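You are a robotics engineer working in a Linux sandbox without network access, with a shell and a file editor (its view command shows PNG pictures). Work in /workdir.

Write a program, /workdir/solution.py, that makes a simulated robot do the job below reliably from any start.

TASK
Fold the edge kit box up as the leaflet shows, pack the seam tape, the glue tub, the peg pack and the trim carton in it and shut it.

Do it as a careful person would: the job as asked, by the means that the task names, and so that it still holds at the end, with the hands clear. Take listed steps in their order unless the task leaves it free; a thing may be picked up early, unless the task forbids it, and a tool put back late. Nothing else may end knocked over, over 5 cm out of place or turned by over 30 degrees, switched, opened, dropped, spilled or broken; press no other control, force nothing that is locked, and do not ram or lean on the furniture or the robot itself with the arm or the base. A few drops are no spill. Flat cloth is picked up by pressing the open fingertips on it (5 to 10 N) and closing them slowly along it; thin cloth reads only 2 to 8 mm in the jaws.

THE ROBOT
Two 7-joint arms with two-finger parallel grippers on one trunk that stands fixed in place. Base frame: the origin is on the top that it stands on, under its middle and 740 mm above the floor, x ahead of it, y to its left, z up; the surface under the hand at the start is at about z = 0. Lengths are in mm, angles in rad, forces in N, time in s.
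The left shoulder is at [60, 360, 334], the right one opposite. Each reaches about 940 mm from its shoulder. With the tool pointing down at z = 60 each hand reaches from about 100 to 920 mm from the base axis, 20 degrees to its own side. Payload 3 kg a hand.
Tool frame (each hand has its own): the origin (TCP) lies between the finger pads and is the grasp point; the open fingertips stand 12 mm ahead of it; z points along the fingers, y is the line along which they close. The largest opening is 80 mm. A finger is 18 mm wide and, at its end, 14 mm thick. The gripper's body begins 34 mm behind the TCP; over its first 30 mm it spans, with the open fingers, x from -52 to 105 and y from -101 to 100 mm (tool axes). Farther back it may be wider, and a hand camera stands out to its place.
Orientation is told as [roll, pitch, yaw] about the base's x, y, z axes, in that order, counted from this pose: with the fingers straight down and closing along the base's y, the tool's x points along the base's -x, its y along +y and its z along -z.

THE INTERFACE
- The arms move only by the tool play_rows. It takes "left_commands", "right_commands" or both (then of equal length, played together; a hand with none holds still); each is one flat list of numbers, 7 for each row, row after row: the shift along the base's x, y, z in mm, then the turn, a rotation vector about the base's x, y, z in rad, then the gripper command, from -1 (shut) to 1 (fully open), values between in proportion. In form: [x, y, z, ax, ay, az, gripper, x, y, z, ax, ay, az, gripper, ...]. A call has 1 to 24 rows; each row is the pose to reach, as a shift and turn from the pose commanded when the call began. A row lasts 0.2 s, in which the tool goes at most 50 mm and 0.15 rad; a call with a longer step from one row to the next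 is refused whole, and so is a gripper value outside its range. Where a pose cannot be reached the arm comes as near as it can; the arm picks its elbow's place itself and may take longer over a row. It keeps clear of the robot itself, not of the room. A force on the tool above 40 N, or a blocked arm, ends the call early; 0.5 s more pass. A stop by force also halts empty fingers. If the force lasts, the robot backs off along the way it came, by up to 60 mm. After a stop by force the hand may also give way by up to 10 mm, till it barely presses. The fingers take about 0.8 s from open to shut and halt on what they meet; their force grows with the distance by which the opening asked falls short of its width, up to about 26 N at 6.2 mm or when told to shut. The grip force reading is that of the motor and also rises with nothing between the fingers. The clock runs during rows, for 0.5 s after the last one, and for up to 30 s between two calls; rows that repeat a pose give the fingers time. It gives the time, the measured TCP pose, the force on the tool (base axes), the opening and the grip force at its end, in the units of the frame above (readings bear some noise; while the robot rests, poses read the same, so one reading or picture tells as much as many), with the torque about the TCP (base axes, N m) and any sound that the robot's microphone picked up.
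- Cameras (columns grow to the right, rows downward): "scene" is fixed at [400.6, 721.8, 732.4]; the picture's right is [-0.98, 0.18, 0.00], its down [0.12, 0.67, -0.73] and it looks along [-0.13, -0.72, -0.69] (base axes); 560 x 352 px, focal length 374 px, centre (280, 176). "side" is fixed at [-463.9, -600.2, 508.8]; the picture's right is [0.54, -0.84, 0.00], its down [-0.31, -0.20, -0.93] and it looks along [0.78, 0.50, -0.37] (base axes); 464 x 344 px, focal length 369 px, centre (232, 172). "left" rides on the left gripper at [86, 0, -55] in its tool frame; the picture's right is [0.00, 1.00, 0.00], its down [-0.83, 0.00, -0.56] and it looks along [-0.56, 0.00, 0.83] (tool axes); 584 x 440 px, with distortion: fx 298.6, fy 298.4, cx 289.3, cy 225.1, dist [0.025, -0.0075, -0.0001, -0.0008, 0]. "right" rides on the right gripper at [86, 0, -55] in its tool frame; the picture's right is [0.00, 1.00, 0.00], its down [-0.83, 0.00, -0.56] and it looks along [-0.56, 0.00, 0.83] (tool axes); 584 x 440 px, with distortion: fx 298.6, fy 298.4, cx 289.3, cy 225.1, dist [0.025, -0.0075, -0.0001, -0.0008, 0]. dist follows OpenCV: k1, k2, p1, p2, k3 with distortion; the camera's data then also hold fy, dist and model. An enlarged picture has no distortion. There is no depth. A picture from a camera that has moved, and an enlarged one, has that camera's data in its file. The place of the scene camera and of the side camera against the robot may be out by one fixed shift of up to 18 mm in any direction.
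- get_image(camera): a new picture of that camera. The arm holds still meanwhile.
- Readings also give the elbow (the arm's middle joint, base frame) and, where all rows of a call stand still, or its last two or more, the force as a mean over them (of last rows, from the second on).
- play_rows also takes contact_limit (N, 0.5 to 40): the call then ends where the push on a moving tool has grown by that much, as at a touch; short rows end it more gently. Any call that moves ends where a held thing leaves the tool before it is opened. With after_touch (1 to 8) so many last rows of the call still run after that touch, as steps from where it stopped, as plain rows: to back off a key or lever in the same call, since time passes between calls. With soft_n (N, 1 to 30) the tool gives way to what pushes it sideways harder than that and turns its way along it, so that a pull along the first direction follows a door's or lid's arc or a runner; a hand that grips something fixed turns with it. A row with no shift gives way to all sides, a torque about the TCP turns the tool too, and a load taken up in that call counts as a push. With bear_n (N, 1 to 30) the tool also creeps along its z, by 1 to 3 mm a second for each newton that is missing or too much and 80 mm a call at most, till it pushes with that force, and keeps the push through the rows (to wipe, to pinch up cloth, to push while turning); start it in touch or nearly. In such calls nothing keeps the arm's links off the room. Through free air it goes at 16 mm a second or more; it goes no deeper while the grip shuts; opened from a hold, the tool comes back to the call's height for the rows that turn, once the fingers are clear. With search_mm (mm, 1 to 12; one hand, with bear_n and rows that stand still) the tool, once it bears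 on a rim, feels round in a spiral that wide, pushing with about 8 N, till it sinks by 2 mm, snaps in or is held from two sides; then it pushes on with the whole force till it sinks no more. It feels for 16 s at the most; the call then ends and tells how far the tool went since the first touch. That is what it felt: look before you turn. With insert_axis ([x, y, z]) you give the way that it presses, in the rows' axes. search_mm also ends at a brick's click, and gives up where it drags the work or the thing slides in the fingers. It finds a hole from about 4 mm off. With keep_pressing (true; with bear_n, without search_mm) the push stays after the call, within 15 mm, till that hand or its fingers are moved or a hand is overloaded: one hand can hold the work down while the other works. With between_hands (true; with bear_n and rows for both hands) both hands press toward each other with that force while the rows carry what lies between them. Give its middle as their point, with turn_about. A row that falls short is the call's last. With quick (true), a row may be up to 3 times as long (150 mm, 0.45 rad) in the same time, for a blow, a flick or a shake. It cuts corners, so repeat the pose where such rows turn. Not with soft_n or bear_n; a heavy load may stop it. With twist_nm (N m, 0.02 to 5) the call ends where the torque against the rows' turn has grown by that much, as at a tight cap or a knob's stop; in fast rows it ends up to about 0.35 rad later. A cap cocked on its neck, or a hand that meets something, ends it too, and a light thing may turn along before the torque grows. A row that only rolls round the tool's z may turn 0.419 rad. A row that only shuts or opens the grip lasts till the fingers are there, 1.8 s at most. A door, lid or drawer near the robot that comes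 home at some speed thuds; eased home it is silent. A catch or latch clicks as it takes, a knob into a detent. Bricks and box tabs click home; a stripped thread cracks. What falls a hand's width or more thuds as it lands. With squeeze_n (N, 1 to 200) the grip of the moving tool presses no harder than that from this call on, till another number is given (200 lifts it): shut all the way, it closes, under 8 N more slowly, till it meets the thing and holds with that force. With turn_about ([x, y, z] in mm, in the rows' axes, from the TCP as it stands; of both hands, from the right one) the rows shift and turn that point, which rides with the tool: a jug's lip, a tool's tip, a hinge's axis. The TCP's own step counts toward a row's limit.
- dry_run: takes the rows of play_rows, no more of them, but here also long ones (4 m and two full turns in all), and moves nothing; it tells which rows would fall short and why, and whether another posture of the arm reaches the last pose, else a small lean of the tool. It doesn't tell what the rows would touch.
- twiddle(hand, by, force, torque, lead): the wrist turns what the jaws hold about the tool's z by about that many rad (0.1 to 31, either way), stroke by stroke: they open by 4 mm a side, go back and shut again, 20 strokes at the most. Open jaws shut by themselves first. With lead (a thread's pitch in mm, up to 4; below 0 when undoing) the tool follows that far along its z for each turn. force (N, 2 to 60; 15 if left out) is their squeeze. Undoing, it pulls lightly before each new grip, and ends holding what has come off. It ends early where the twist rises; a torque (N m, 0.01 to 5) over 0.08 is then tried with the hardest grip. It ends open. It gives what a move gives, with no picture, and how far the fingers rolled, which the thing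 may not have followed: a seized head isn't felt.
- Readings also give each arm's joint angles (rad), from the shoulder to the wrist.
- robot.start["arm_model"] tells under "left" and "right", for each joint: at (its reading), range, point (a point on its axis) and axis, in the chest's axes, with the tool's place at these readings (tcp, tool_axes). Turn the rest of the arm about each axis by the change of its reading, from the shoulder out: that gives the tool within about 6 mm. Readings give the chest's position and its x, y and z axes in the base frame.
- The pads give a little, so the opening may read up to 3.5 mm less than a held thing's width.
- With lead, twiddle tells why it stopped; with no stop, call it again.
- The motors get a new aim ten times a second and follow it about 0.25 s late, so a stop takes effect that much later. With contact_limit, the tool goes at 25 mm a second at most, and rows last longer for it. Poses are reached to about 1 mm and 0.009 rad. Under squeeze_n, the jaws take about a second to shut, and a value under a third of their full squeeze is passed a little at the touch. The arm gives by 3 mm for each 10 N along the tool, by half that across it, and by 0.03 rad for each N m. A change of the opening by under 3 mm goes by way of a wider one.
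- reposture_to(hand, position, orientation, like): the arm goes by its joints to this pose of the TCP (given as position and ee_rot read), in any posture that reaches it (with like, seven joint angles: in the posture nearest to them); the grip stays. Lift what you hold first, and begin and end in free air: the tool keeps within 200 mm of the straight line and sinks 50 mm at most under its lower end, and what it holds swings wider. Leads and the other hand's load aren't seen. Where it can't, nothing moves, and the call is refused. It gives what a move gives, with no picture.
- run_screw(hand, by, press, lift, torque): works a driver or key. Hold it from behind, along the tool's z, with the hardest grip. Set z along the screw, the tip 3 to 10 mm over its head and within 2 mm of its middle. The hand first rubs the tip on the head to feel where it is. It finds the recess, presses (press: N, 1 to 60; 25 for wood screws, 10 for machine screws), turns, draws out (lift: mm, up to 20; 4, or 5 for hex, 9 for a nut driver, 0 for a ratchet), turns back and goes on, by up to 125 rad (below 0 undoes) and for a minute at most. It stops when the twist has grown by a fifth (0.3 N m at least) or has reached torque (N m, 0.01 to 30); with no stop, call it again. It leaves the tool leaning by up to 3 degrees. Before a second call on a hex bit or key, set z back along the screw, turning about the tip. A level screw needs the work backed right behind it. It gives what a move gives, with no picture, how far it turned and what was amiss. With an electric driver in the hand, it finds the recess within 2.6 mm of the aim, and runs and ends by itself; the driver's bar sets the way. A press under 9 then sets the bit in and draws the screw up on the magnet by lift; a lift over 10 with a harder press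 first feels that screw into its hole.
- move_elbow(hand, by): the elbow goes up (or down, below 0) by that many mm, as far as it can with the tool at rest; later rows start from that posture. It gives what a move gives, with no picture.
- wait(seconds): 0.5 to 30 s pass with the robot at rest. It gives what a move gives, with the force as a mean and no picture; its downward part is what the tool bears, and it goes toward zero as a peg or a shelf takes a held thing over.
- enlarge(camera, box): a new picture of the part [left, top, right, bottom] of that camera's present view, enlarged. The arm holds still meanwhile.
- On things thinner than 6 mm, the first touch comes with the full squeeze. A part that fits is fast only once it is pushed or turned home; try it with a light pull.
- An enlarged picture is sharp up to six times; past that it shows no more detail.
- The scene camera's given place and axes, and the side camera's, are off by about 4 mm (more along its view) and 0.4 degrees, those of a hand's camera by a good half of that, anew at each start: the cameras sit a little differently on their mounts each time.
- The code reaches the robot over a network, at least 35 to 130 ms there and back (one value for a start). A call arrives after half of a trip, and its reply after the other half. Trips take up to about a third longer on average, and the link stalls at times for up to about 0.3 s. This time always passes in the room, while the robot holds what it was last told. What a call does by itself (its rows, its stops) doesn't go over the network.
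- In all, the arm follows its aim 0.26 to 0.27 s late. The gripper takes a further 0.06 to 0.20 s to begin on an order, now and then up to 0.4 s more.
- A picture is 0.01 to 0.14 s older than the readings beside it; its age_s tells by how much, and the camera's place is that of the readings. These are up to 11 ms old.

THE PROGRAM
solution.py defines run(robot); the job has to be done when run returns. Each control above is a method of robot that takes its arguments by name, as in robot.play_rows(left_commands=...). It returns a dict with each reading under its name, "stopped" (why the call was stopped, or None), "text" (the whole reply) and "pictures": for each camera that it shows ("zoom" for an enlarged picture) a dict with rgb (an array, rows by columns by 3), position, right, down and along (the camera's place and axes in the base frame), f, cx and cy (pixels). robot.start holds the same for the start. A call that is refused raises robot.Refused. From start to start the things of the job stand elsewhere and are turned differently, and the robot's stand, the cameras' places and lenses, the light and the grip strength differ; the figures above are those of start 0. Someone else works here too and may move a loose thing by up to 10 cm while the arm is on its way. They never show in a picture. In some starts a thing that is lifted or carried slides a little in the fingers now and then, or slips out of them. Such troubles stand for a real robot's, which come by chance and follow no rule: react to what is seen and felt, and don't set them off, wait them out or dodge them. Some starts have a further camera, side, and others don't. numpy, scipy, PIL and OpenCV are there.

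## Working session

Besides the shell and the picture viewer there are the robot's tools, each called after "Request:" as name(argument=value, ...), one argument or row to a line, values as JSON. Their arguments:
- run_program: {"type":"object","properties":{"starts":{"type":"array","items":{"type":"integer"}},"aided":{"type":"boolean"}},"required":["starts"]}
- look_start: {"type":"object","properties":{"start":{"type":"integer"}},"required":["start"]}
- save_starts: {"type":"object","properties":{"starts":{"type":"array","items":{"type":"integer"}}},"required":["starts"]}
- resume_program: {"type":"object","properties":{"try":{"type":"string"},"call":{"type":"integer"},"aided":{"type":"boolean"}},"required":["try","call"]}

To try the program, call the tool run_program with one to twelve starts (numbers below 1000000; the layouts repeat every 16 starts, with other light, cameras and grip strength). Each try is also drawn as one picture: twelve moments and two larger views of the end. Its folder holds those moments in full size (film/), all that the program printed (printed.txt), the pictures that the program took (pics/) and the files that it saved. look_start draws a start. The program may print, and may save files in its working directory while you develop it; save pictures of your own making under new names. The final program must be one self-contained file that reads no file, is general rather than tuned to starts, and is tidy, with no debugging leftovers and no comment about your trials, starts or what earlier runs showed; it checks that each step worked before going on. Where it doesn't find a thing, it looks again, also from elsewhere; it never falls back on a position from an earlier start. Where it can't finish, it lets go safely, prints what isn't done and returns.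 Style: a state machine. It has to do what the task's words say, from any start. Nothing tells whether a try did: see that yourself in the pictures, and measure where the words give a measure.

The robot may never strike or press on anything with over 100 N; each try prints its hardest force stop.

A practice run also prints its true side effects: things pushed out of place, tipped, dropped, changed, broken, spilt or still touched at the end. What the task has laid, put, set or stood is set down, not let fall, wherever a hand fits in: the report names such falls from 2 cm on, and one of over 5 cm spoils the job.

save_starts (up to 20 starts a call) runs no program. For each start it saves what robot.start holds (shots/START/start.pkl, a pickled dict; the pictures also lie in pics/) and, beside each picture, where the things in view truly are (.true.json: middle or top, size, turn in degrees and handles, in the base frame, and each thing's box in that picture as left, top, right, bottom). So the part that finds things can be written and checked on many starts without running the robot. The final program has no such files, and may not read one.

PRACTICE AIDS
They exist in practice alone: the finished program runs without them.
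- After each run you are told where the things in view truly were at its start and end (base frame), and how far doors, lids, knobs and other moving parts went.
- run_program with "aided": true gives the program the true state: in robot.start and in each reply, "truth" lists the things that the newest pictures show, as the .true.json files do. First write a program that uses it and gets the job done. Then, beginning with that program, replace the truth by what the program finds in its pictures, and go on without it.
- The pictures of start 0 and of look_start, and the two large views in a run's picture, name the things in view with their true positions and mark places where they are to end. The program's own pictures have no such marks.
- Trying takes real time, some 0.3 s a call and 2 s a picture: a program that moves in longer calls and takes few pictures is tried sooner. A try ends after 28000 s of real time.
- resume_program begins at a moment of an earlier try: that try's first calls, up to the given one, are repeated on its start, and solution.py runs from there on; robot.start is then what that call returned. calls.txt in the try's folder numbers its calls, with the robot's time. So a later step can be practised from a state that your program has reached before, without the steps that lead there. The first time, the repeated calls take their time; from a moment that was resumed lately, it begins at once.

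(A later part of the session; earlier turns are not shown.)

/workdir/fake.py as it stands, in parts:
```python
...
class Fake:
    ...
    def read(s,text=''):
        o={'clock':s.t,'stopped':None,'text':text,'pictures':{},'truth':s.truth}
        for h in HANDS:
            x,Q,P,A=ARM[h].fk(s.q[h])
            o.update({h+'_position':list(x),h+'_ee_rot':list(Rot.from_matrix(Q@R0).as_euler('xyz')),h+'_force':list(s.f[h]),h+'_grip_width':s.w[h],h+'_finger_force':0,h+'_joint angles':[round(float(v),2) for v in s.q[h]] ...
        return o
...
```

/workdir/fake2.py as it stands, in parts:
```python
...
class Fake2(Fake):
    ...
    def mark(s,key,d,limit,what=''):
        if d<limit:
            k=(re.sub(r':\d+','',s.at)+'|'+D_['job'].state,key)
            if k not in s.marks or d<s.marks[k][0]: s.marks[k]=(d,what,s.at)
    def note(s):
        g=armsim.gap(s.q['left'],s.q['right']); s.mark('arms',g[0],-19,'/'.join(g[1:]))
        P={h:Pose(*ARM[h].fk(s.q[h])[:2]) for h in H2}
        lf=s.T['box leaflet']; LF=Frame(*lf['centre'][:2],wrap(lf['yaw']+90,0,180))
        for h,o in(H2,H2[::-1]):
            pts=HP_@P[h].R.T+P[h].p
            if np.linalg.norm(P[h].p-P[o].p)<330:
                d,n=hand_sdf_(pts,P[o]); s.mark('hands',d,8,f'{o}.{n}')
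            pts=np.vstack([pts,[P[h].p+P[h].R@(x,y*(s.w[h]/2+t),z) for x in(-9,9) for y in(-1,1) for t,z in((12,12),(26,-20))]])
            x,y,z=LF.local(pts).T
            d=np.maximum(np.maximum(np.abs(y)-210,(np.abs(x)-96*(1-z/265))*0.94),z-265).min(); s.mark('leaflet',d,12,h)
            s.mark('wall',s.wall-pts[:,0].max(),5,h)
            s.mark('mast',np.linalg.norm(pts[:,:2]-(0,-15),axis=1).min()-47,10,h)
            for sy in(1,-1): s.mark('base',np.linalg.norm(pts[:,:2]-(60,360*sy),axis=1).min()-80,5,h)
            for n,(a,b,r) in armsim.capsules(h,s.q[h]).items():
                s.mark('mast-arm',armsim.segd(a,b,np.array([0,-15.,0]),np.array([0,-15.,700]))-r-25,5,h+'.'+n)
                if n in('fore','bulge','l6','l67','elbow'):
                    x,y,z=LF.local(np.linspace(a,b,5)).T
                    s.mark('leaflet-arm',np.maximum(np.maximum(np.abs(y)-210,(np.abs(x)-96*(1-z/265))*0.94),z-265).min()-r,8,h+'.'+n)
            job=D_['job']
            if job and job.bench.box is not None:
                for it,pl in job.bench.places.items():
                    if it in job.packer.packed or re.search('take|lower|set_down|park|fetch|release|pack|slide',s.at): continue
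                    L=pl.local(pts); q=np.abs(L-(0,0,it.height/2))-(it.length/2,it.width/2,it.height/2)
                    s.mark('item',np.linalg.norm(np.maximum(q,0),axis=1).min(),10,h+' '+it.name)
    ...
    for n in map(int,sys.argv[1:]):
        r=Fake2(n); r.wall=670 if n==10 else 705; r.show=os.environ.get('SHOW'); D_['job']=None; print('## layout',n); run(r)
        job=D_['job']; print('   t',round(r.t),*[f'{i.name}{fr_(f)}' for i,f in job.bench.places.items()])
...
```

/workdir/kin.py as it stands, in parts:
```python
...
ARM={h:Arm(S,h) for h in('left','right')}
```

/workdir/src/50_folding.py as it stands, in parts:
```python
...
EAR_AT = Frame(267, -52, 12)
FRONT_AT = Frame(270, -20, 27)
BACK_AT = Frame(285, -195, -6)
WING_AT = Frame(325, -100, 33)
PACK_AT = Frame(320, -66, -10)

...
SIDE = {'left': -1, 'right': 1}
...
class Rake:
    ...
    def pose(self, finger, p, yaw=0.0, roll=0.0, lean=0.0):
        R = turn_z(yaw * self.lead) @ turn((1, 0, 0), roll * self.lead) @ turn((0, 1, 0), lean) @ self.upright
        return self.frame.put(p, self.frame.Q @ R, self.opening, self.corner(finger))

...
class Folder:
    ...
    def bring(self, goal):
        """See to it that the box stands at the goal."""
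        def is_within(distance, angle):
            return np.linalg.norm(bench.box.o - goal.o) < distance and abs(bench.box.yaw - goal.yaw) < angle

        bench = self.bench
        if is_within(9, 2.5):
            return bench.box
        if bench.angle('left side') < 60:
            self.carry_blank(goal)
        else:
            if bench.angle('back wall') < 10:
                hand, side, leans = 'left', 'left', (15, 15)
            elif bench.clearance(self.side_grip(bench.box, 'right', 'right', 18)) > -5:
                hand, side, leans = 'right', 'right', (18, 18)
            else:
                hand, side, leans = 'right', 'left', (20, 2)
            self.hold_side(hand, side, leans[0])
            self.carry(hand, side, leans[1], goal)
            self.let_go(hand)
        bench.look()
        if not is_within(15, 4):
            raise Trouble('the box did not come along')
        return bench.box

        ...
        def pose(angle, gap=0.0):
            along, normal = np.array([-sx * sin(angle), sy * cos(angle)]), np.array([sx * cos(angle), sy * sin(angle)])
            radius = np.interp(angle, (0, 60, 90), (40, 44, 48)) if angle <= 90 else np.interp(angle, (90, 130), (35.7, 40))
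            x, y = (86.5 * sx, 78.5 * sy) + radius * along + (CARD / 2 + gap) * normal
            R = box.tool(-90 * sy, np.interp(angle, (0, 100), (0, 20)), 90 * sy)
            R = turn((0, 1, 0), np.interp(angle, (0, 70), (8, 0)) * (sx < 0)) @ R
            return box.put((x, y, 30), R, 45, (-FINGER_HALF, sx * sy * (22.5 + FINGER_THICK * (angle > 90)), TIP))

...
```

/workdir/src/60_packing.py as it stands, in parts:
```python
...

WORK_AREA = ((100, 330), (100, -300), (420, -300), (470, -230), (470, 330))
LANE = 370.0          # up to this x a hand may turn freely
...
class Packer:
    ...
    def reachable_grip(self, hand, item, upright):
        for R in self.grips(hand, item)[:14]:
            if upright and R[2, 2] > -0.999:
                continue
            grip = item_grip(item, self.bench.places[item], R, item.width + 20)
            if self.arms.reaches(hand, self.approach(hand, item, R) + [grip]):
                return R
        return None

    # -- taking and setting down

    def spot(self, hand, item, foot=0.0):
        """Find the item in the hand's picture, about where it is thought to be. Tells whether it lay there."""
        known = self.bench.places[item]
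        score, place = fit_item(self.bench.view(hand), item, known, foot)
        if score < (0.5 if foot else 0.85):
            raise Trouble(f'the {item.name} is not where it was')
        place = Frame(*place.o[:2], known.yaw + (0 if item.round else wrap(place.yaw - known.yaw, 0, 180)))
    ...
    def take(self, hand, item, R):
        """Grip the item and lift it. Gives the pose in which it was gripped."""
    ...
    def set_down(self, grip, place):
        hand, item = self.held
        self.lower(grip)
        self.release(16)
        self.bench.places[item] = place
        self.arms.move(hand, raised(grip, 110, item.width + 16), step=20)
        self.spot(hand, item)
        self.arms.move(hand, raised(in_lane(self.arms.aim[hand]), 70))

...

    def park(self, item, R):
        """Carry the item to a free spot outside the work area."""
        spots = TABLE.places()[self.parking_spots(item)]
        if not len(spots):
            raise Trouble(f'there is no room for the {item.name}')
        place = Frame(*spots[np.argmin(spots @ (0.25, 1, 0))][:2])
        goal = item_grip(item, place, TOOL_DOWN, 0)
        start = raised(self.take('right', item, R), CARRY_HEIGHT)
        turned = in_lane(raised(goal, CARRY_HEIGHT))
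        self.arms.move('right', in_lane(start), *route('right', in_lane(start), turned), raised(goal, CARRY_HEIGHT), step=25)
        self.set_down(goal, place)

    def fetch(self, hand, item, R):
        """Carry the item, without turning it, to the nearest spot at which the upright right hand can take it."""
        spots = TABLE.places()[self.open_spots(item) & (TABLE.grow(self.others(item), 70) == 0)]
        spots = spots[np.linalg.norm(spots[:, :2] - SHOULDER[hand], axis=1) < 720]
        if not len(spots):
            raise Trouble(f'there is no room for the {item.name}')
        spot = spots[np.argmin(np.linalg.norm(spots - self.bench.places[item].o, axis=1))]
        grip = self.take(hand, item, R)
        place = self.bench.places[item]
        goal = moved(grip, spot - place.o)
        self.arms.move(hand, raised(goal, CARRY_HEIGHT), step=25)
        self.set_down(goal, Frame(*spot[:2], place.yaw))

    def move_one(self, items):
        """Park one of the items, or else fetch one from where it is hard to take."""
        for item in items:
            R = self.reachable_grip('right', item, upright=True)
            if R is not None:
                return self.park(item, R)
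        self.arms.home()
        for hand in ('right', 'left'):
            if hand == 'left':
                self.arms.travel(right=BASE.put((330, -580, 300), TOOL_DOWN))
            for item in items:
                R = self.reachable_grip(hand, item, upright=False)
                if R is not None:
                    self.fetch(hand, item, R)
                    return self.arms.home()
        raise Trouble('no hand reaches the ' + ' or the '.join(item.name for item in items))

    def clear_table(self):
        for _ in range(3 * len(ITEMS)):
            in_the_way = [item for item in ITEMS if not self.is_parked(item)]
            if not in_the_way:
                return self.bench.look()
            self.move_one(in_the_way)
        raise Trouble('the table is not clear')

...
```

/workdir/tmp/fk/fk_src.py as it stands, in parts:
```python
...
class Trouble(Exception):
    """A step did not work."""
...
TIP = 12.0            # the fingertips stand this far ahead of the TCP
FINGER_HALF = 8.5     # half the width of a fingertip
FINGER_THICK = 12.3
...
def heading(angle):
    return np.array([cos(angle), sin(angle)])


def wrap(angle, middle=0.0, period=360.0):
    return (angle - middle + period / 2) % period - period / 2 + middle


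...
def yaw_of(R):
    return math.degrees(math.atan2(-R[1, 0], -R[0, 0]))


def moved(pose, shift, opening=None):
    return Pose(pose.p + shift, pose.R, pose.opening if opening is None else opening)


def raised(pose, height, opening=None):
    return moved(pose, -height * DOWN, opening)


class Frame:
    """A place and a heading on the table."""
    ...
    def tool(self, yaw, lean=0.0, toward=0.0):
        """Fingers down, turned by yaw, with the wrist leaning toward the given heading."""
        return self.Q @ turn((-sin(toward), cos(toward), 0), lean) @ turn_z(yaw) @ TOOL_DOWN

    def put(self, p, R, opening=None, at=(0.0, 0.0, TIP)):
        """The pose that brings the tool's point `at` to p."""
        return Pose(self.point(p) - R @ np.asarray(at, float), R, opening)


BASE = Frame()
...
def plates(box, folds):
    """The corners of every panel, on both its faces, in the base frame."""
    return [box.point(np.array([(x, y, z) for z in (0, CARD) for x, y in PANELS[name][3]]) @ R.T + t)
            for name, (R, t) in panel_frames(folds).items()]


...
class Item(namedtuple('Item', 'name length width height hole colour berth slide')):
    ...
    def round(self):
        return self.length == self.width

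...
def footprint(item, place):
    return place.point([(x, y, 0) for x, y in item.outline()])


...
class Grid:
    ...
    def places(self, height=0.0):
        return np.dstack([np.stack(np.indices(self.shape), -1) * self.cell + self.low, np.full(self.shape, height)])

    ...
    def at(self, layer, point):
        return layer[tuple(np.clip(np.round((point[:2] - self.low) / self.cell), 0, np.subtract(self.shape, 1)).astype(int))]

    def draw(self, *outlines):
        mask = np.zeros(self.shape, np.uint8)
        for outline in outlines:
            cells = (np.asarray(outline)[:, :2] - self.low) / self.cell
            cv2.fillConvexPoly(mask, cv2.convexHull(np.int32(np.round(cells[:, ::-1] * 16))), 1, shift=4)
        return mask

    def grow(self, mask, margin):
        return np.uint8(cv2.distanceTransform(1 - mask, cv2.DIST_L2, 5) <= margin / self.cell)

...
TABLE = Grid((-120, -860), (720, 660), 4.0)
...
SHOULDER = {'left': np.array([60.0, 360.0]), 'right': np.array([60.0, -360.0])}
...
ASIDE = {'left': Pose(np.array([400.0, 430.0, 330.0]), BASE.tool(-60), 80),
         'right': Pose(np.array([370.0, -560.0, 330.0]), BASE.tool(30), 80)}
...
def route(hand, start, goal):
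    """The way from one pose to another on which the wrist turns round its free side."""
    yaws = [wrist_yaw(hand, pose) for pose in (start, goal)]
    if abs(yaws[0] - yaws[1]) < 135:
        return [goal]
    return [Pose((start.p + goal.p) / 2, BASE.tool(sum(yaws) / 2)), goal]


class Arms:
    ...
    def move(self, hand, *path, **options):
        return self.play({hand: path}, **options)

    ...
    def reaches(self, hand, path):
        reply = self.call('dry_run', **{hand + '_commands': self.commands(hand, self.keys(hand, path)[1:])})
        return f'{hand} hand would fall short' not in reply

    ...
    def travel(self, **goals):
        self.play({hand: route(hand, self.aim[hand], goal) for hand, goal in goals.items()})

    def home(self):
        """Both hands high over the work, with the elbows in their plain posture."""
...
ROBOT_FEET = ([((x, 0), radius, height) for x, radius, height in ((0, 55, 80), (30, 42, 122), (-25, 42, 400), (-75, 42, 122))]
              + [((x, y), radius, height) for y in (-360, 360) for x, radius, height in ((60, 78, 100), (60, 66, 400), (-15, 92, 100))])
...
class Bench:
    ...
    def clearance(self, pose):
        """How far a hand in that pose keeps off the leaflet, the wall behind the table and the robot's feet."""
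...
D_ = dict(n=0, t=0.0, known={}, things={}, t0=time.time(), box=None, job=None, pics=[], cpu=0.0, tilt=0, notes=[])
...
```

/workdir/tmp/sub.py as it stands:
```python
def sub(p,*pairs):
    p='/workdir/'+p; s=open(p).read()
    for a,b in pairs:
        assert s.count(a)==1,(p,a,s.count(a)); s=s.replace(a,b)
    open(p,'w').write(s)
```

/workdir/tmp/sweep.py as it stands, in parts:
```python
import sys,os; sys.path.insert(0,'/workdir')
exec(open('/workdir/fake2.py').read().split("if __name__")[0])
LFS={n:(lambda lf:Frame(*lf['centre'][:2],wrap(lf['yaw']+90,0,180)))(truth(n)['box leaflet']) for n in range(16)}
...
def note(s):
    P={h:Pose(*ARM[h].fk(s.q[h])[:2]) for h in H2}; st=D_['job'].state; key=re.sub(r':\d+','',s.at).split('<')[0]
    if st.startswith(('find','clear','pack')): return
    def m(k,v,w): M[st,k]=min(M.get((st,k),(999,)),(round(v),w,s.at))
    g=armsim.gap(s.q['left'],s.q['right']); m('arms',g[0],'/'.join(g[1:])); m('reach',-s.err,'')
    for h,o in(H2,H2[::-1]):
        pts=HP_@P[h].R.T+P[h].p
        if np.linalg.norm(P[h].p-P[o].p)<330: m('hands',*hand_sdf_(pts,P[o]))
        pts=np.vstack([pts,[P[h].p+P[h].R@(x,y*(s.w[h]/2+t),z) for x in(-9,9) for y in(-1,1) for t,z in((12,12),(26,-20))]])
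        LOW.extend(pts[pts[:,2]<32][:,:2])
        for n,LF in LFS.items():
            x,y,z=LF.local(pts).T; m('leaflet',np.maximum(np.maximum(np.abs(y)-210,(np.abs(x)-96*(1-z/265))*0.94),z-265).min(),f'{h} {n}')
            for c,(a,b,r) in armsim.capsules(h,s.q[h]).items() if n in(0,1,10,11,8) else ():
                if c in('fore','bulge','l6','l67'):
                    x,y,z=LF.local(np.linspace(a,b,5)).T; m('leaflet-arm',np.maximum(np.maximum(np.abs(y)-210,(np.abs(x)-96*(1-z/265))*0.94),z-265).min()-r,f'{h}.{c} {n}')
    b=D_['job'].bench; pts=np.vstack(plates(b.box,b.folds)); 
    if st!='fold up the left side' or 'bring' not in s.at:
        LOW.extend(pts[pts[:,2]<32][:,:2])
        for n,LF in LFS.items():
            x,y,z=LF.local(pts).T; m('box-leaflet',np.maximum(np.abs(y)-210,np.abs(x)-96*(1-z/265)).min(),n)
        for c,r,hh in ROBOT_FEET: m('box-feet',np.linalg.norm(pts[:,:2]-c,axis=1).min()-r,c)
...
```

```bash
cd /workdir; python3 - <<'E'
exec(open('tmp/sub.py').read())
sub('src/50_folding.py',("BACK_AT = Frame(285, -195, -6)","BACK_AT = Frame(278, -195, -6)"),("PACK_AT = Frame(320, -66, -10)","PACK_AT = Frame(316, -60, -10)"),
("""                hand, side, leans = 'left', 'left', (15, 15)
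""","""                hand, side, leans = 'left', 'left', (15, 15)
                self.arms.travel(right=ASIDE['right'])
"""))
sub('tmp/sweep.py',("m('reach',-s.err,'')","m('reach',-s.err,str({h:s.q[h].round(2).tolist() for h in H2}))"))
E
python3 tmp/sweep.py;  python3 tmp/sweep.py "FRONT_AT=Frame(280,-16,27)"; python3 - <<'E'
import sys; sys.path.insert(0,'/workdir')
from kin import ARM
print(ARM['right'].rng.round(2).tolist())
E
```

```text
The box is folded, packed and shut.
fold up the right side         leaflet 9 right 11 lift_edge:8<crease:8
turn in the right front ear    arms -9 bulge/bulge turn_ear:15<fold_front_ear:4
turn in the right front ear    leaflet 8 right 0 turn_ear:13<fold_front_ear:4
turn in the left front ear     reach -38 {'left': [0.65, -0.66, 0.0, 2.88, 0.0, 0.92, -0.92], 'right': [-0.05, -0.85, 0.73, 2.85, 0.6, 1.08, -1.4]} look:2<fold_front_ear:6
roll and lock the front wall   arms -7 l6/bulge lock_front:8<fold_front:4
turn in the back ears          leaflet 5 right 0 carry:1<fold_back_ears:2
crease the right wing          box-leaflet 10 0 crease:12<fold_wing:4
lift the lid                   box-leaflet 10 0 hold_side:4<lift_lid:7
raise the back wall            leaflet 7 right 1 hold_side:5<raise_lid:10
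raise the back wall            box-leaflet 10 0 carry:1<bring:19
shut the lid                   leaflet 7 right 1 hold_side:5<raise_lid:10
[[355.0, -287.0], [386.0, -260.0], [443.0, -122.0], [427.0, 51.0], [385.0, 212.0], [327.0, 276.0], [181.0, 298.0], [65.0, 239.0], [42.0, 156.0], [98.0, -119.0], [183.0, -269.0]]
The box is folded, packed and shut.
fold up the right side         leaflet 9 right 11 lift_edge:8<crease:8
turn in the right front ear    arms -9 bulge/bulge turn_ear:15<fold_front_ear:4
turn in the right front ear    leaflet 8 right 0 turn_ear:13<fold_front_ear:4
roll and lock the front wall   leaflet 9 right 0 roll_front:17<fold_front:3
turn in the back ears          leaflet -2 right 11 carry:1<fold_back_ears:2
crease the right wing          box-leaflet 10 0 crease:12<fold_wing:4
lift the lid                   box-leaflet 10 0 hold_side:4<lift_lid:7
raise the back wall            leaflet 7 right 1 hold_side:5<raise_lid:10
raise the back wall            box-leaflet 10 0 carry:1<bring:19
shut the lid                   leaflet 7 right 1 hold_side:5<raise_lid:10
[[355.0, -287.0], [386.0, -260.0], [423.0, -185.0], [443.0, -122.0], [427.0, 51.0], [385.0, 212.0], [327.0, 276.0], [191.0, 302.0], [75.0, 243.0], [52.0, 160.0], [98.0, -119.0], [183.0, -269.0]]
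[[-2.86, 2.86], [-1.73, 1.73], [-2.86, 2.86], [0.1, 3.04], [-2.86, 2.86], [-0.58, 3.12], [-3.65, 2.08]]
```

```bash
cd /workdir; python3 tmp/sweep.py "FRONT_AT=Frame(272,-8,27)" | grep -v "wing\|lid\|right s\|right f\|back wall" &  python3 tmp/sweep.py "FRONT_AT=Frame(268,0,27)" | grep -v "wing\|lid\|right s\|right f\|back wall" > tmp/f2.txt; wait; cat tmp/f2.txt
```

```text
The box is folded, packed and shut.
roll and lock the front wall   reach -2 {'left': [-0.9, -0.02, 2.01, 2.97, -0.11, -0.09, -1.45], 'right': [0.7, 0.05, -0.18, 2.88, 0.04, 0.22, -1.56]} roll_front:14<fold_front:3
turn in the back ears          leaflet 5 right 0 carry:1<fold_back_ears:2
[[355.0, -287.0], [386.0, -260.0], [443.0, -122.0], [427.0, 51.0], [385.0, 212.0], [327.0, 276.0], [183.0, 310.0], [67.0, 251.0], [44.0, 168.0], [98.0, -119.0], [183.0, -269.0]]
The box is folded, packed and shut.
turn in the left front ear     reach -63 {'left': [0.65, -0.66, 0.0, 2.88, 0.0, 0.92, -0.92], 'right': [0.45, -0.68, 0.22, 2.88, 0.17, 0.93, -1.05]} look:2<fold_front_ear:6
turn in the back ears          leaflet 6 right 0 carry:1<fold_back_ears:2
[[355.0, -287.0], [386.0, -260.0], [443.0, -122.0], [427.0, 51.0], [385.0, 212.0], [327.0, 276.0], [179.0, 318.0], [63.0, 259.0], [40.0, 176.0], [98.0, -119.0], [183.0, -269.0]]
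```

```bash
cd /workdir; cat > tmp/dbg.py <<'E'
import armsim
t0=armsim.track
def tr(h,q,p,R,**k):
    q2,e=t0(h,q,p,R,**k)
    if e>1: print(h,D_['job'].state,p.round(),round(yaw_of(R)),(p-215*R[:,2]).round(),np.round(q2,2).tolist(),round(e))
    return q2,e
armsim.track=tr
E
python3 tmp/sweep.py "exec(open('/workdir/tmp/dbg.py').read())" | head -20; grep -n "left front ear" -A22 tmp/fk/log.txt | cut -c1-150 | head -30
```

```text
left turn in the left front ear [197.  -8. 138.] -67 [176.  36. 347.] [2.86, 0.18, -1.43, 2.8, 0.91, 0.14, -0.6] 15
left turn in the left front ear [213.  17. 155.] -70 [196.  56. 366.] [2.86, 0.31, -1.49, 2.77, 1.13, 0.29, -0.9] 36
left turn in the left front ear [229.  43. 173.] -73 [216.  76. 385.] [2.86, 0.94, -1.68, 2.73, 1.35, 1.01, -1.17] 38
left turn in the left front ear [246.  69. 190.] -77 [236.  95. 404.] [2.86, 1.54, -1.78, 2.8, 1.48, 1.57, -1.29] 9
The box is folded, packed and shut.
fold up the right side         leaflet 9 right 11 lift_edge:8<crease:8
turn in the right front ear    arms -9 bulge/bulge turn_ear:15<fold_front_ear:4
turn in the right front ear    leaflet 8 right 0 turn_ear:13<fold_front_ear:4
turn in the left front ear     reach -38 {'left': [0.65, -0.66, 0.0, 2.88, 0.0, 0.92, -0.92], 'right': [-0.05, -0.85, 0.73, 2.85, 0.6, 1.08, -1.4]} look:2<fold_front_ear:6
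roll and lock the front wall   arms -7 l6/bulge lock_front:8<fold_front:4
turn in the back ears          leaflet 5 right 0 carry:1<fold_back_ears:2
crease the right wing          box-leaflet 10 0 crease:12<fold_wing:4
lift the lid                   box-leaflet 10 0 hold_side:4<lift_lid:7
raise the back wall            leaflet 7 right 1 hold_side:5<raise_lid:10
raise the back wall            box-leaflet 10 0 carry:1<bring:19
shut the lid                   leaflet 7 right 1 hold_side:5<raise_lid:10
[[355.0, -287.0], [386.0, -260.0], [443.0, -122.0], [427.0, 51.0], [385.0, 212.0], [327.0, 276.0], [181.0, 298.0], [65.0, 239.0], [42.0, 156.0], [98.0, -119.0], [183.0, -269.0]]
78:=== turn in the left front ear | call 70 t181 real 2
79-71 t185 hold_side:4<fold_front_ear:1   L(-90.3,25.0,84.0) w36.0 |  
80-72 t187 hold_side:5<fold_front_ear:1   L(-90.3,25.0,24.0) w36.0 |  
81-73 t189 hold_side:6<fold_front_ear:1   L(-86.5,25.0,24.0) w0.0 |  
82-74 t192 carry:1<fold_front_ear:2   L(-80.4,32.4,24.5) w0.0 |  
83-75 t194 turn_ear:12<fold_front_ear:4   R(-82.7,-126.9,81.7) w45.0 |  
84-76 t196 turn_ear:13<fold_front_ear:4   R(-82.7,-126.9,26.7) w45.0 |  
85-77 t201 turn_ear:15<fold_front_ear:4   R(-24.8,-56.8,27.1) w45.0 |  
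86-78 t205 turn_ear:16<fold_front_ear:4 wait  |  
87-79 t208 turn_ear:18<fold_front_ear:4   R(-25.9,-109.1,27.8) w45.0 |  
88-80 t210 turn_ear:19<fold_front_ear:4   R(-25.9,-109.1,88.3) w45.0 |  
89-81 t211 let_go:1<fold_front_ear:5   L(-86.5,25.0,24.5) w32.0 |  
90-82 t213 look:2<fold_front_ear:6   L(-86.5,25.0,108.4) w32.0 R(-25.9,-109.1,108.3) w45.0 |  
91-83 t216 look:2<fold_front_ear:6   L(121.9,151.1,248.0) w80.0 R(-32.5,-151.8,248.0) w80.0 |  
92-84 t220 look:2<fold_front_ear:6 reposture_to  L(121.9,151.1,248.0) w80.0 |  
93-85 t224 look:2<fold_front_ear:6 reposture_to  R(-32.5,-151.8,248.0) w80.0 |  
94-=== roll and lock the front wall | call 85 t224 real 3
95-86 t228 roll_front:14<fold_front:3   L(-35.0,52.0,95.0) w0.0 R(-0.0,-203.0,70.0) w80.0 |  
96-87 t230 hold_down:2<roll_front:15   L(-35.0,52.0,15.0) w0.0 |  
97-88 t231 hold_down:3<roll_front:15   L(-35.0,52.0,5.0) w0.0 |   touch
98-89 t233 hold_down:5<roll_front:15   L(-35.0,52.0,5.0) F(0.0,0.0,25.0) w0.0 |  
99-90 t235 lift_edge:8<roll_front:16   L(-35.0,52.0,5.0) F(0.0,0.0,25.0) w0.0 R(-0.5,-204.2,7.0) w80.0 |  
100-91 t236 lift_edge:9<roll_front:16   L(-35.0,52.0,5.0) F(0.0,0.0,25.0) w0.0 R(-0.5,-202.2,1.5) w80.0 |  
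```

```bash
cd /workdir; python3 - <<'E'
exec(open('tmp/sub.py').read())
sub('src/50_folding.py',("FRONT_AT = Frame(270, -20, 27)","FRONT_AT = Frame(273, -18, 27)"))
s=open('src/60_packing.py').read()
a=s.index("WORK_AREA = "); b=s.index("    # -- taking and setting down")
s=s[:a]+'''WORK_AREA = ((40, 160), (100, -120), (183, -275), (360, -290), (392, -260), (445, -130), (440, 60), (390, 300))
LANE = 365.0          # up to this x a hand may turn freely
NEAREST_WRIST = 290   # the wrist gets no nearer than this to its own shoulder
SHOULDER_HEIGHT = 334
GRIP_HEIGHT = 7.5     # of the fingertips over an item's foot
ITEM_SQUEEZE = 14
CARRY_HEIGHT = 32     # of an item's foot, which passes over the other items
OVER_THE_WALL = 62
ACROSS = BASE.tool(90)
# How far the wrist leans, and toward which heading, counted from the side opposite to the camera.
LEANS = ([(0, 0), (12, 0), (12, 180), (22, 0), (32, 0), (42, 0)]
         + [(lean, side * toward) for lean, toward in ((11, 90), (20, 35), (33, 21), (44, 17)) for side in (-1, 1)])


def in_lane(pose):
    return moved(pose, (min(0.0, LANE - pose.p[0]), 0, 0))


def backed_off(pose, distance):
    return moved(pose, -distance * pose.R[:, 2])


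def item_grip(item, place, R, opening, foot=0.0):
    """The pose in which the fingers stand round the item, as low as the lower fingertip can go."""
    dip = (item.width / 2 + 8 + FINGER_THICK) * abs(R[2, 1]) + FINGER_HALF * abs(R[2, 0])
    return place.put((0, 0, foot + max(GRIP_HEIGHT, dip + 2) + 4), R, opening, (0, 0, TIP - 4))


class Packer:
    """The steps that move the items: out of the way at first, and into the box later."""

    def __init__(self, arms, bench):
        self.arms, self.bench, self.held, self.packed = arms, bench, None, []

    # -- planning

    def others(self, item):
        return TABLE.draw(*(footprint(other, place) for other, place in self.bench.places.items() if other != item))

    def open_spots(self, item, taken):
        """The places, off the mask `taken`, at which the upright right hand could put and take the item."""
        bench = self.bench
        taken = taken | TABLE.grow(TABLE.draw(*plates(bench.box, bench.folds)), 16) | (1 - cv2.medianBlur(bench.bare, 5))
        room = np.ones(((item.width + 56) // 8 * 2 + 1, (item.length + 20) // 8 * 2 + 1), np.uint8)
        spots = TABLE.places()[cv2.dilate(taken | self.others(item), room) == 0]
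        distance = np.linalg.norm(spots[:, :2] - SHOULDER['right'], axis=1)
        return spots[(distance > NEAREST_WRIST + 20) & (distance < 700) & (spots[:, 0] > 250)]

    def first_clear(self, item, spots, costs, grip_at):
        for spot in spots[np.argsort(costs)]:
            if self.bench.clearance(grip_at(spot)) > 5:
                return spot
        raise Trouble(f'there is no room for the {item.name}')

    def grips(self, hand, item):
        """The tool's orientations in which the item may be taken where it lies, the plainest first."""
        place, options = self.bench.places[item], []
        room = cv2.distanceTransform(1 - self.others(item), cv2.DIST_L2, 5)
        for yaw in range(0, 360, 15) if item.round else (place.yaw, place.yaw + 180):
            tips = [place.o[:2] + side * (item.width / 2 + 14) * heading(yaw + 90) for side in (-1, 1)]
            gap = min(min(TABLE.at(room, tip), 10) for tip in tips) * TABLE.cell - 9
            for lean, toward in LEANS:
                grip = item_grip(item, place, BASE.tool(yaw, lean, yaw + toward), 80)
                x, y, z = backed_off(grip, 215).p - (*SHOULDER[hand], SHOULDER_HEIGHT)
                twist = abs(wrap(yaw - math.degrees(math.atan2(y, x)) - 45 * SIDE[hand]))
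                if gap > 0 and math.hypot(x, y, min(0, z + 110)) > NEAREST_WRIST and twist < 150:
                    clear = min(self.bench.clearance(pose) for pose in (grip, raised(grip, 32), backed_off(grip, 110)))
                    cost = lean + 60 * abs(grip.R[2, 1]) + 0.04 * abs(wrap(yaw - 90)) + 2 * max(0, 10 - min(gap, clear))
                    options += [(cost, grip.R)] * bool(clear > 0)
        return [R for _, R in sorted(options, key=lambda option: option[0])]

    def is_parked(self, item):
        outside = not (TABLE.grow(TABLE.draw(WORK_AREA), 16) & TABLE.draw(footprint(item, self.bench.places[item]))).any()
        return outside and any(R[2, 2] < -0.999 for R in self.grips('right', item))

    def approach(self, hand, item, R):
        """The way to the pose from which the hand looks at the item before it takes it."""
        hover = backed_off(item_grip(item, self.bench.places[item], R, item.width + 20), 110)
        gate = raised(moved(hover, (np.clip(hover.p[0], 240, LANE) - hover.p[0], 0, 0)), 60)
        if hand == 'right' and np.linalg.norm(gate.p[:2] - SHOULDER[hand]) < NEAREST_WRIST + 20:
            gate = raised(hover, 30)
        return route(hand, self.arms.aim[hand], gate) + [hover]

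    def reachable_grips(self, hand, item, upright):
        for R in [R for R in self.grips(hand, item) if R[2, 2] < -0.999 or not upright][:16]:
            grip = item_grip(item, self.bench.places[item], R, item.width + 20)
            way = self.approach(hand, item, R) + [grip, raised(grip, CARRY_HEIGHT)]
            if self.arms.reaches(hand, way):
                yield R

'''+s[b:]
a=s.index("    def park(self, item, R):"); b=s.index("    def clear_table(self):")
s=s[:a]+'''    def park(self, item, R):
        """Carry the item to a free spot outside the work area."""
        spots = self.open_spots(item, TABLE.draw(WORK_AREA))
        spot = self.first_clear(item, spots, spots @ (0.6, 1, 0), lambda spot: item_grip(item, Frame(*spot[:2]), ACROSS, 0))
        place = Frame(*spot[:2], 90)
        goal = item_grip(item, place, ACROSS, 0)
        start = raised(self.take('right', item, R), CARRY_HEIGHT)
        turned = in_lane(raised(goal, CARRY_HEIGHT))
        self.arms.move('right', in_lane(start), *route('right', in_lane(start), turned), raised(goal, CARRY_HEIGHT), step=25)
        self.set_down(goal, place)

    def fetch(self, hand, item, R):
        """Carry the item, without turning it, to the nearest spot at which the upright right hand can take it."""
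        origin = self.bench.places[item]
        spots = self.open_spots(item, TABLE.grow(self.others(item), 25))
        spots = spots[np.linalg.norm(spots[:, :2] - SHOULDER[hand], axis=1) < 720]
        spot = self.first_clear(item, spots, np.linalg.norm(spots - origin.o, axis=1),
                                lambda spot: item_grip(item, Frame(*spot[:2]), R, 0))
        grip = self.take(hand, item, R)
        place = self.bench.places[item]
        goal = moved(grip, spot - place.o)
        self.arms.move(hand, raised(goal, CARRY_HEIGHT), step=25)
        self.set_down(goal, Frame(*spot[:2], place.yaw))

    def move_one(self, items):
        """Park one of the items, or else fetch one from where it is hard to take."""
        for item in items:
            for R in self.reachable_grips('right', item, upright=True):
                return self.park(item, R)
        self.arms.home()
        for hand in ('right', 'left'):
            if hand == 'left':
                self.arms.travel(right=ASIDE['right'])
            for item in items:
                for R in self.reachable_grips(hand, item, upright=False):
                    self.fetch(hand, item, R)
                    return self.arms.home()
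        raise Trouble('no hand reaches the ' + ' or the '.join(item.name for item in items))

'''+s[b:]
open('src/60_packing.py','w').write(s)
sub('src/60_packing.py',("R = self.reachable_grip('right', item, upright=True)\n        if R is None:","R = next(self.reachable_grips('right', item, upright=True), None)\n        if R is None:"),
("self.arms.move(hand, raised(grip, 110, item.width + 16), step=20)","self.arms.move(hand, raised(grip, 30, item.width + 16), backed_off(grip, 110)._replace(opening=None), step=20)"))
sub('fake2.py',("""            s.mark('mast',np.linalg.norm(pts[:,:2]-(0,-15),axis=1).min()-47,10,h)
            for sy in(1,-1): s.mark('base',np.linalg.norm(pts[:,:2]-(60,360*sy),axis=1).min()-80,5,h)
""","""            for c,r,hh in ROBOT_FEET: s.mark('feet',np.maximum(np.linalg.norm(pts[:,:2]-c,axis=1)-r,pts[:,2]-hh).min(),3,h+str(c))
"""),("np.array([0,-15.,0]),np.array([0,-15.,700]))-r-25,5","np.array([0,0.,100]),np.array([-160,0.,700]))-r-16,5"),
("r.wall=670 if n==10 else 705","r.wall=664 if n in(4,8,10) else 712"),
("def note(s):\n","def note(s):\n        if s.at.startswith('tour:4'): return\n"))
E
(STOP="fold up the right side" python3 fake2.py 0 1 2 3 4 5 6 7 > tmp/f1.txt 2>&1 &  STOP="fold up the right side" python3 fake2.py 8 9 10 11 12 13 14 15 > tmp/f2.txt 2>&1; wait); cat tmp/f1.txt tmp/f2.txt | grep -v "WARN\|^Not done" | uniq | cut -c1-150
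```

```text
## layout 0
   t 301 seam tape(452.0,-368.0,90.0) glue tub(536.0,-368.0,90.0) peg pack(452.0,-288.0,90.0) trim carton(372.0,-360.0,90.0)
   mast-arm -23 right.bulge @ lift_edge:9<crease:8 |fold up the left side
## layout 1
   t 185 seam tape(356.0,-584.0,0.0) glue tub(252.0,-728.0,0.0) peg pack(380.0,-480.0,-45.0) trim carton(255.0,-629.0,-80.0)
   reach -3  @ take:3<fetch:7 |clear the table
   leaflet -0 right @ take:9<fetch:7 |clear the table
   mast-arm -23 right.bulge @ lift_edge:9<crease:8 |fold up the left side
## layout 2
   t 262 seam tape(372.0,-368.0,90.0) glue tub(528.0,-368.0,90.0) peg pack(452.0,-356.0,90.0) trim carton(460.0,-268.0,90.0)
   hands -13 right.wrist @ set_down:7<fetch:11 |clear the table
   mast-arm -24 right.bulge @ lift_edge:9<crease:8 |fold up the left side
## layout 3
   t 268 seam tape(460.0,-268.0,90.0) glue tub(492.0,-184.0,90.0) peg pack(568.0,-168.0,90.0) trim carton(540.0,-256.0,90.0)
   mast-arm -23 right.bulge @ lift_edge:9<crease:8 |fold up the left side
## layout 4
   t 299 seam tape(536.0,-264.0,90.0) glue tub(456.0,-268.0,90.0) peg pack(496.0,-184.0,90.0) trim carton(496.0,-96.0,90.0)
   feet 2 right(30, 0) @ take:9<fetch:7 |clear the table
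   mast-arm -23 right.bulge @ lift_edge:9<crease:8 |fold up the left side
## layout 5
   t 272 seam tape(496.0,-176.0,90.0) glue tub(580.0,-184.0,90.0) peg pack(464.0,-256.0,90.0) trim carton(536.0,-256.0,90.0)
   feet 2 left(60, -360) @ take:14<fetch:7 |clear the table
   mast-arm -24 right.bulge @ lift_edge:9<crease:8 |fold up the left side
## layout 6
   t 196 seam tape(252.0,-604.0,0.0) glue tub(450.0,-432.0,0.0) peg pack(252.0,-708.0,9.0) trim carton(344.0,-488.0,34.0)
   reach -40  @ take:3<fetch:7 |clear the table
   reach -11  @ move_one:12<clear_table:5 |clear the table
   reach -18  @ carry_blank:9<bring:9 |fold up the left side
   mast-arm -23 right.bulge @ lift_edge:9<crease:8 |fold up the left side
## layout 7
   t 198 seam tape(460.0,-268.0,90.0) glue tub(544.0,-268.0,90.0) peg pack(492.0,-188.0,90.0) trim carton(564.0,-196.0,90.0)
   mast-arm -24 right.bulge @ lift_edge:9<crease:8 |fold up the left side
## layout 8
Could not clear the table: no hand reaches the trim carton.
   t 280 seam tape(428.0,-316.0,90.0) glue tub(512.0,-320.0,90.0) peg pack(472.0,-236.0,90.0) trim carton(59.0,-200.0,1.0)
   feet 2 right(30, 0) @ take:9<fetch:7 |clear the table
## layout 9
   t 258 seam tape(428.0,-316.0,90.0) glue tub(584.0,-316.0,90.0) peg pack(508.0,-304.0,90.0) trim carton(480.0,-216.0,90.0)
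   mast-arm -24 right.bulge @ lift_edge:9<crease:8 |fold up the left side
## layout 10
Could not clear the table: no hand reaches the trim carton.
   t 249 seam tape(500.0,-316.0,90.0) glue tub(420.0,-320.0,90.0) peg pack(472.0,-236.0,90.0) trim carton(3.0,-223.0,-28.0)
   feet -2 right(30, 0) @ take:8<fetch:7 |clear the table
## layout 11
   t 222 seam tape(372.0,-368.0,90.0) glue tub(452.0,-280.0,90.0) peg pack(452.0,-356.0,90.0) trim carton(524.0,-356.0,90.0)
   mast-arm -23 right.bulge @ lift_edge:9<crease:8 |fold up the left side
## layout 12
   t 263 seam tape(428.0,-316.0,90.0) glue tub(588.0,-316.0,90.0) peg pack(480.0,-220.0,90.0) trim carton(508.0,-308.0,90.0)
   mast-arm -23 right.bulge @ lift_edge:9<crease:8 |fold up the left side
## layout 13
   t 254 seam tape(372.0,-368.0,90.0) glue tub(528.0,-368.0,90.0) peg pack(452.0,-356.0,90.0) trim carton(460.0,-268.0,90.0)
   hands -3 left.body @ set_down:7<fetch:11 |clear the table
   mast-arm -24 right.bulge @ lift_edge:9<crease:8 |fold up the left side
## layout 14
   t 255 seam tape(496.0,-176.0,90.0) glue tub(580.0,-184.0,90.0) peg pack(464.0,-256.0,90.0) trim carton(536.0,-256.0,90.0)
   mast-arm -23 right.bulge @ lift_edge:9<crease:8 |fold up the left side
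## layout 15
   t 260 seam tape(464.0,-368.0,90.0) glue tub(548.0,-368.0,90.0) peg pack(372.0,-356.0,90.0) trim carton(448.0,-292.0,90.0)
   mast-arm -24 right.bulge @ lift_edge:9<crease:8 |fold up the left side
```

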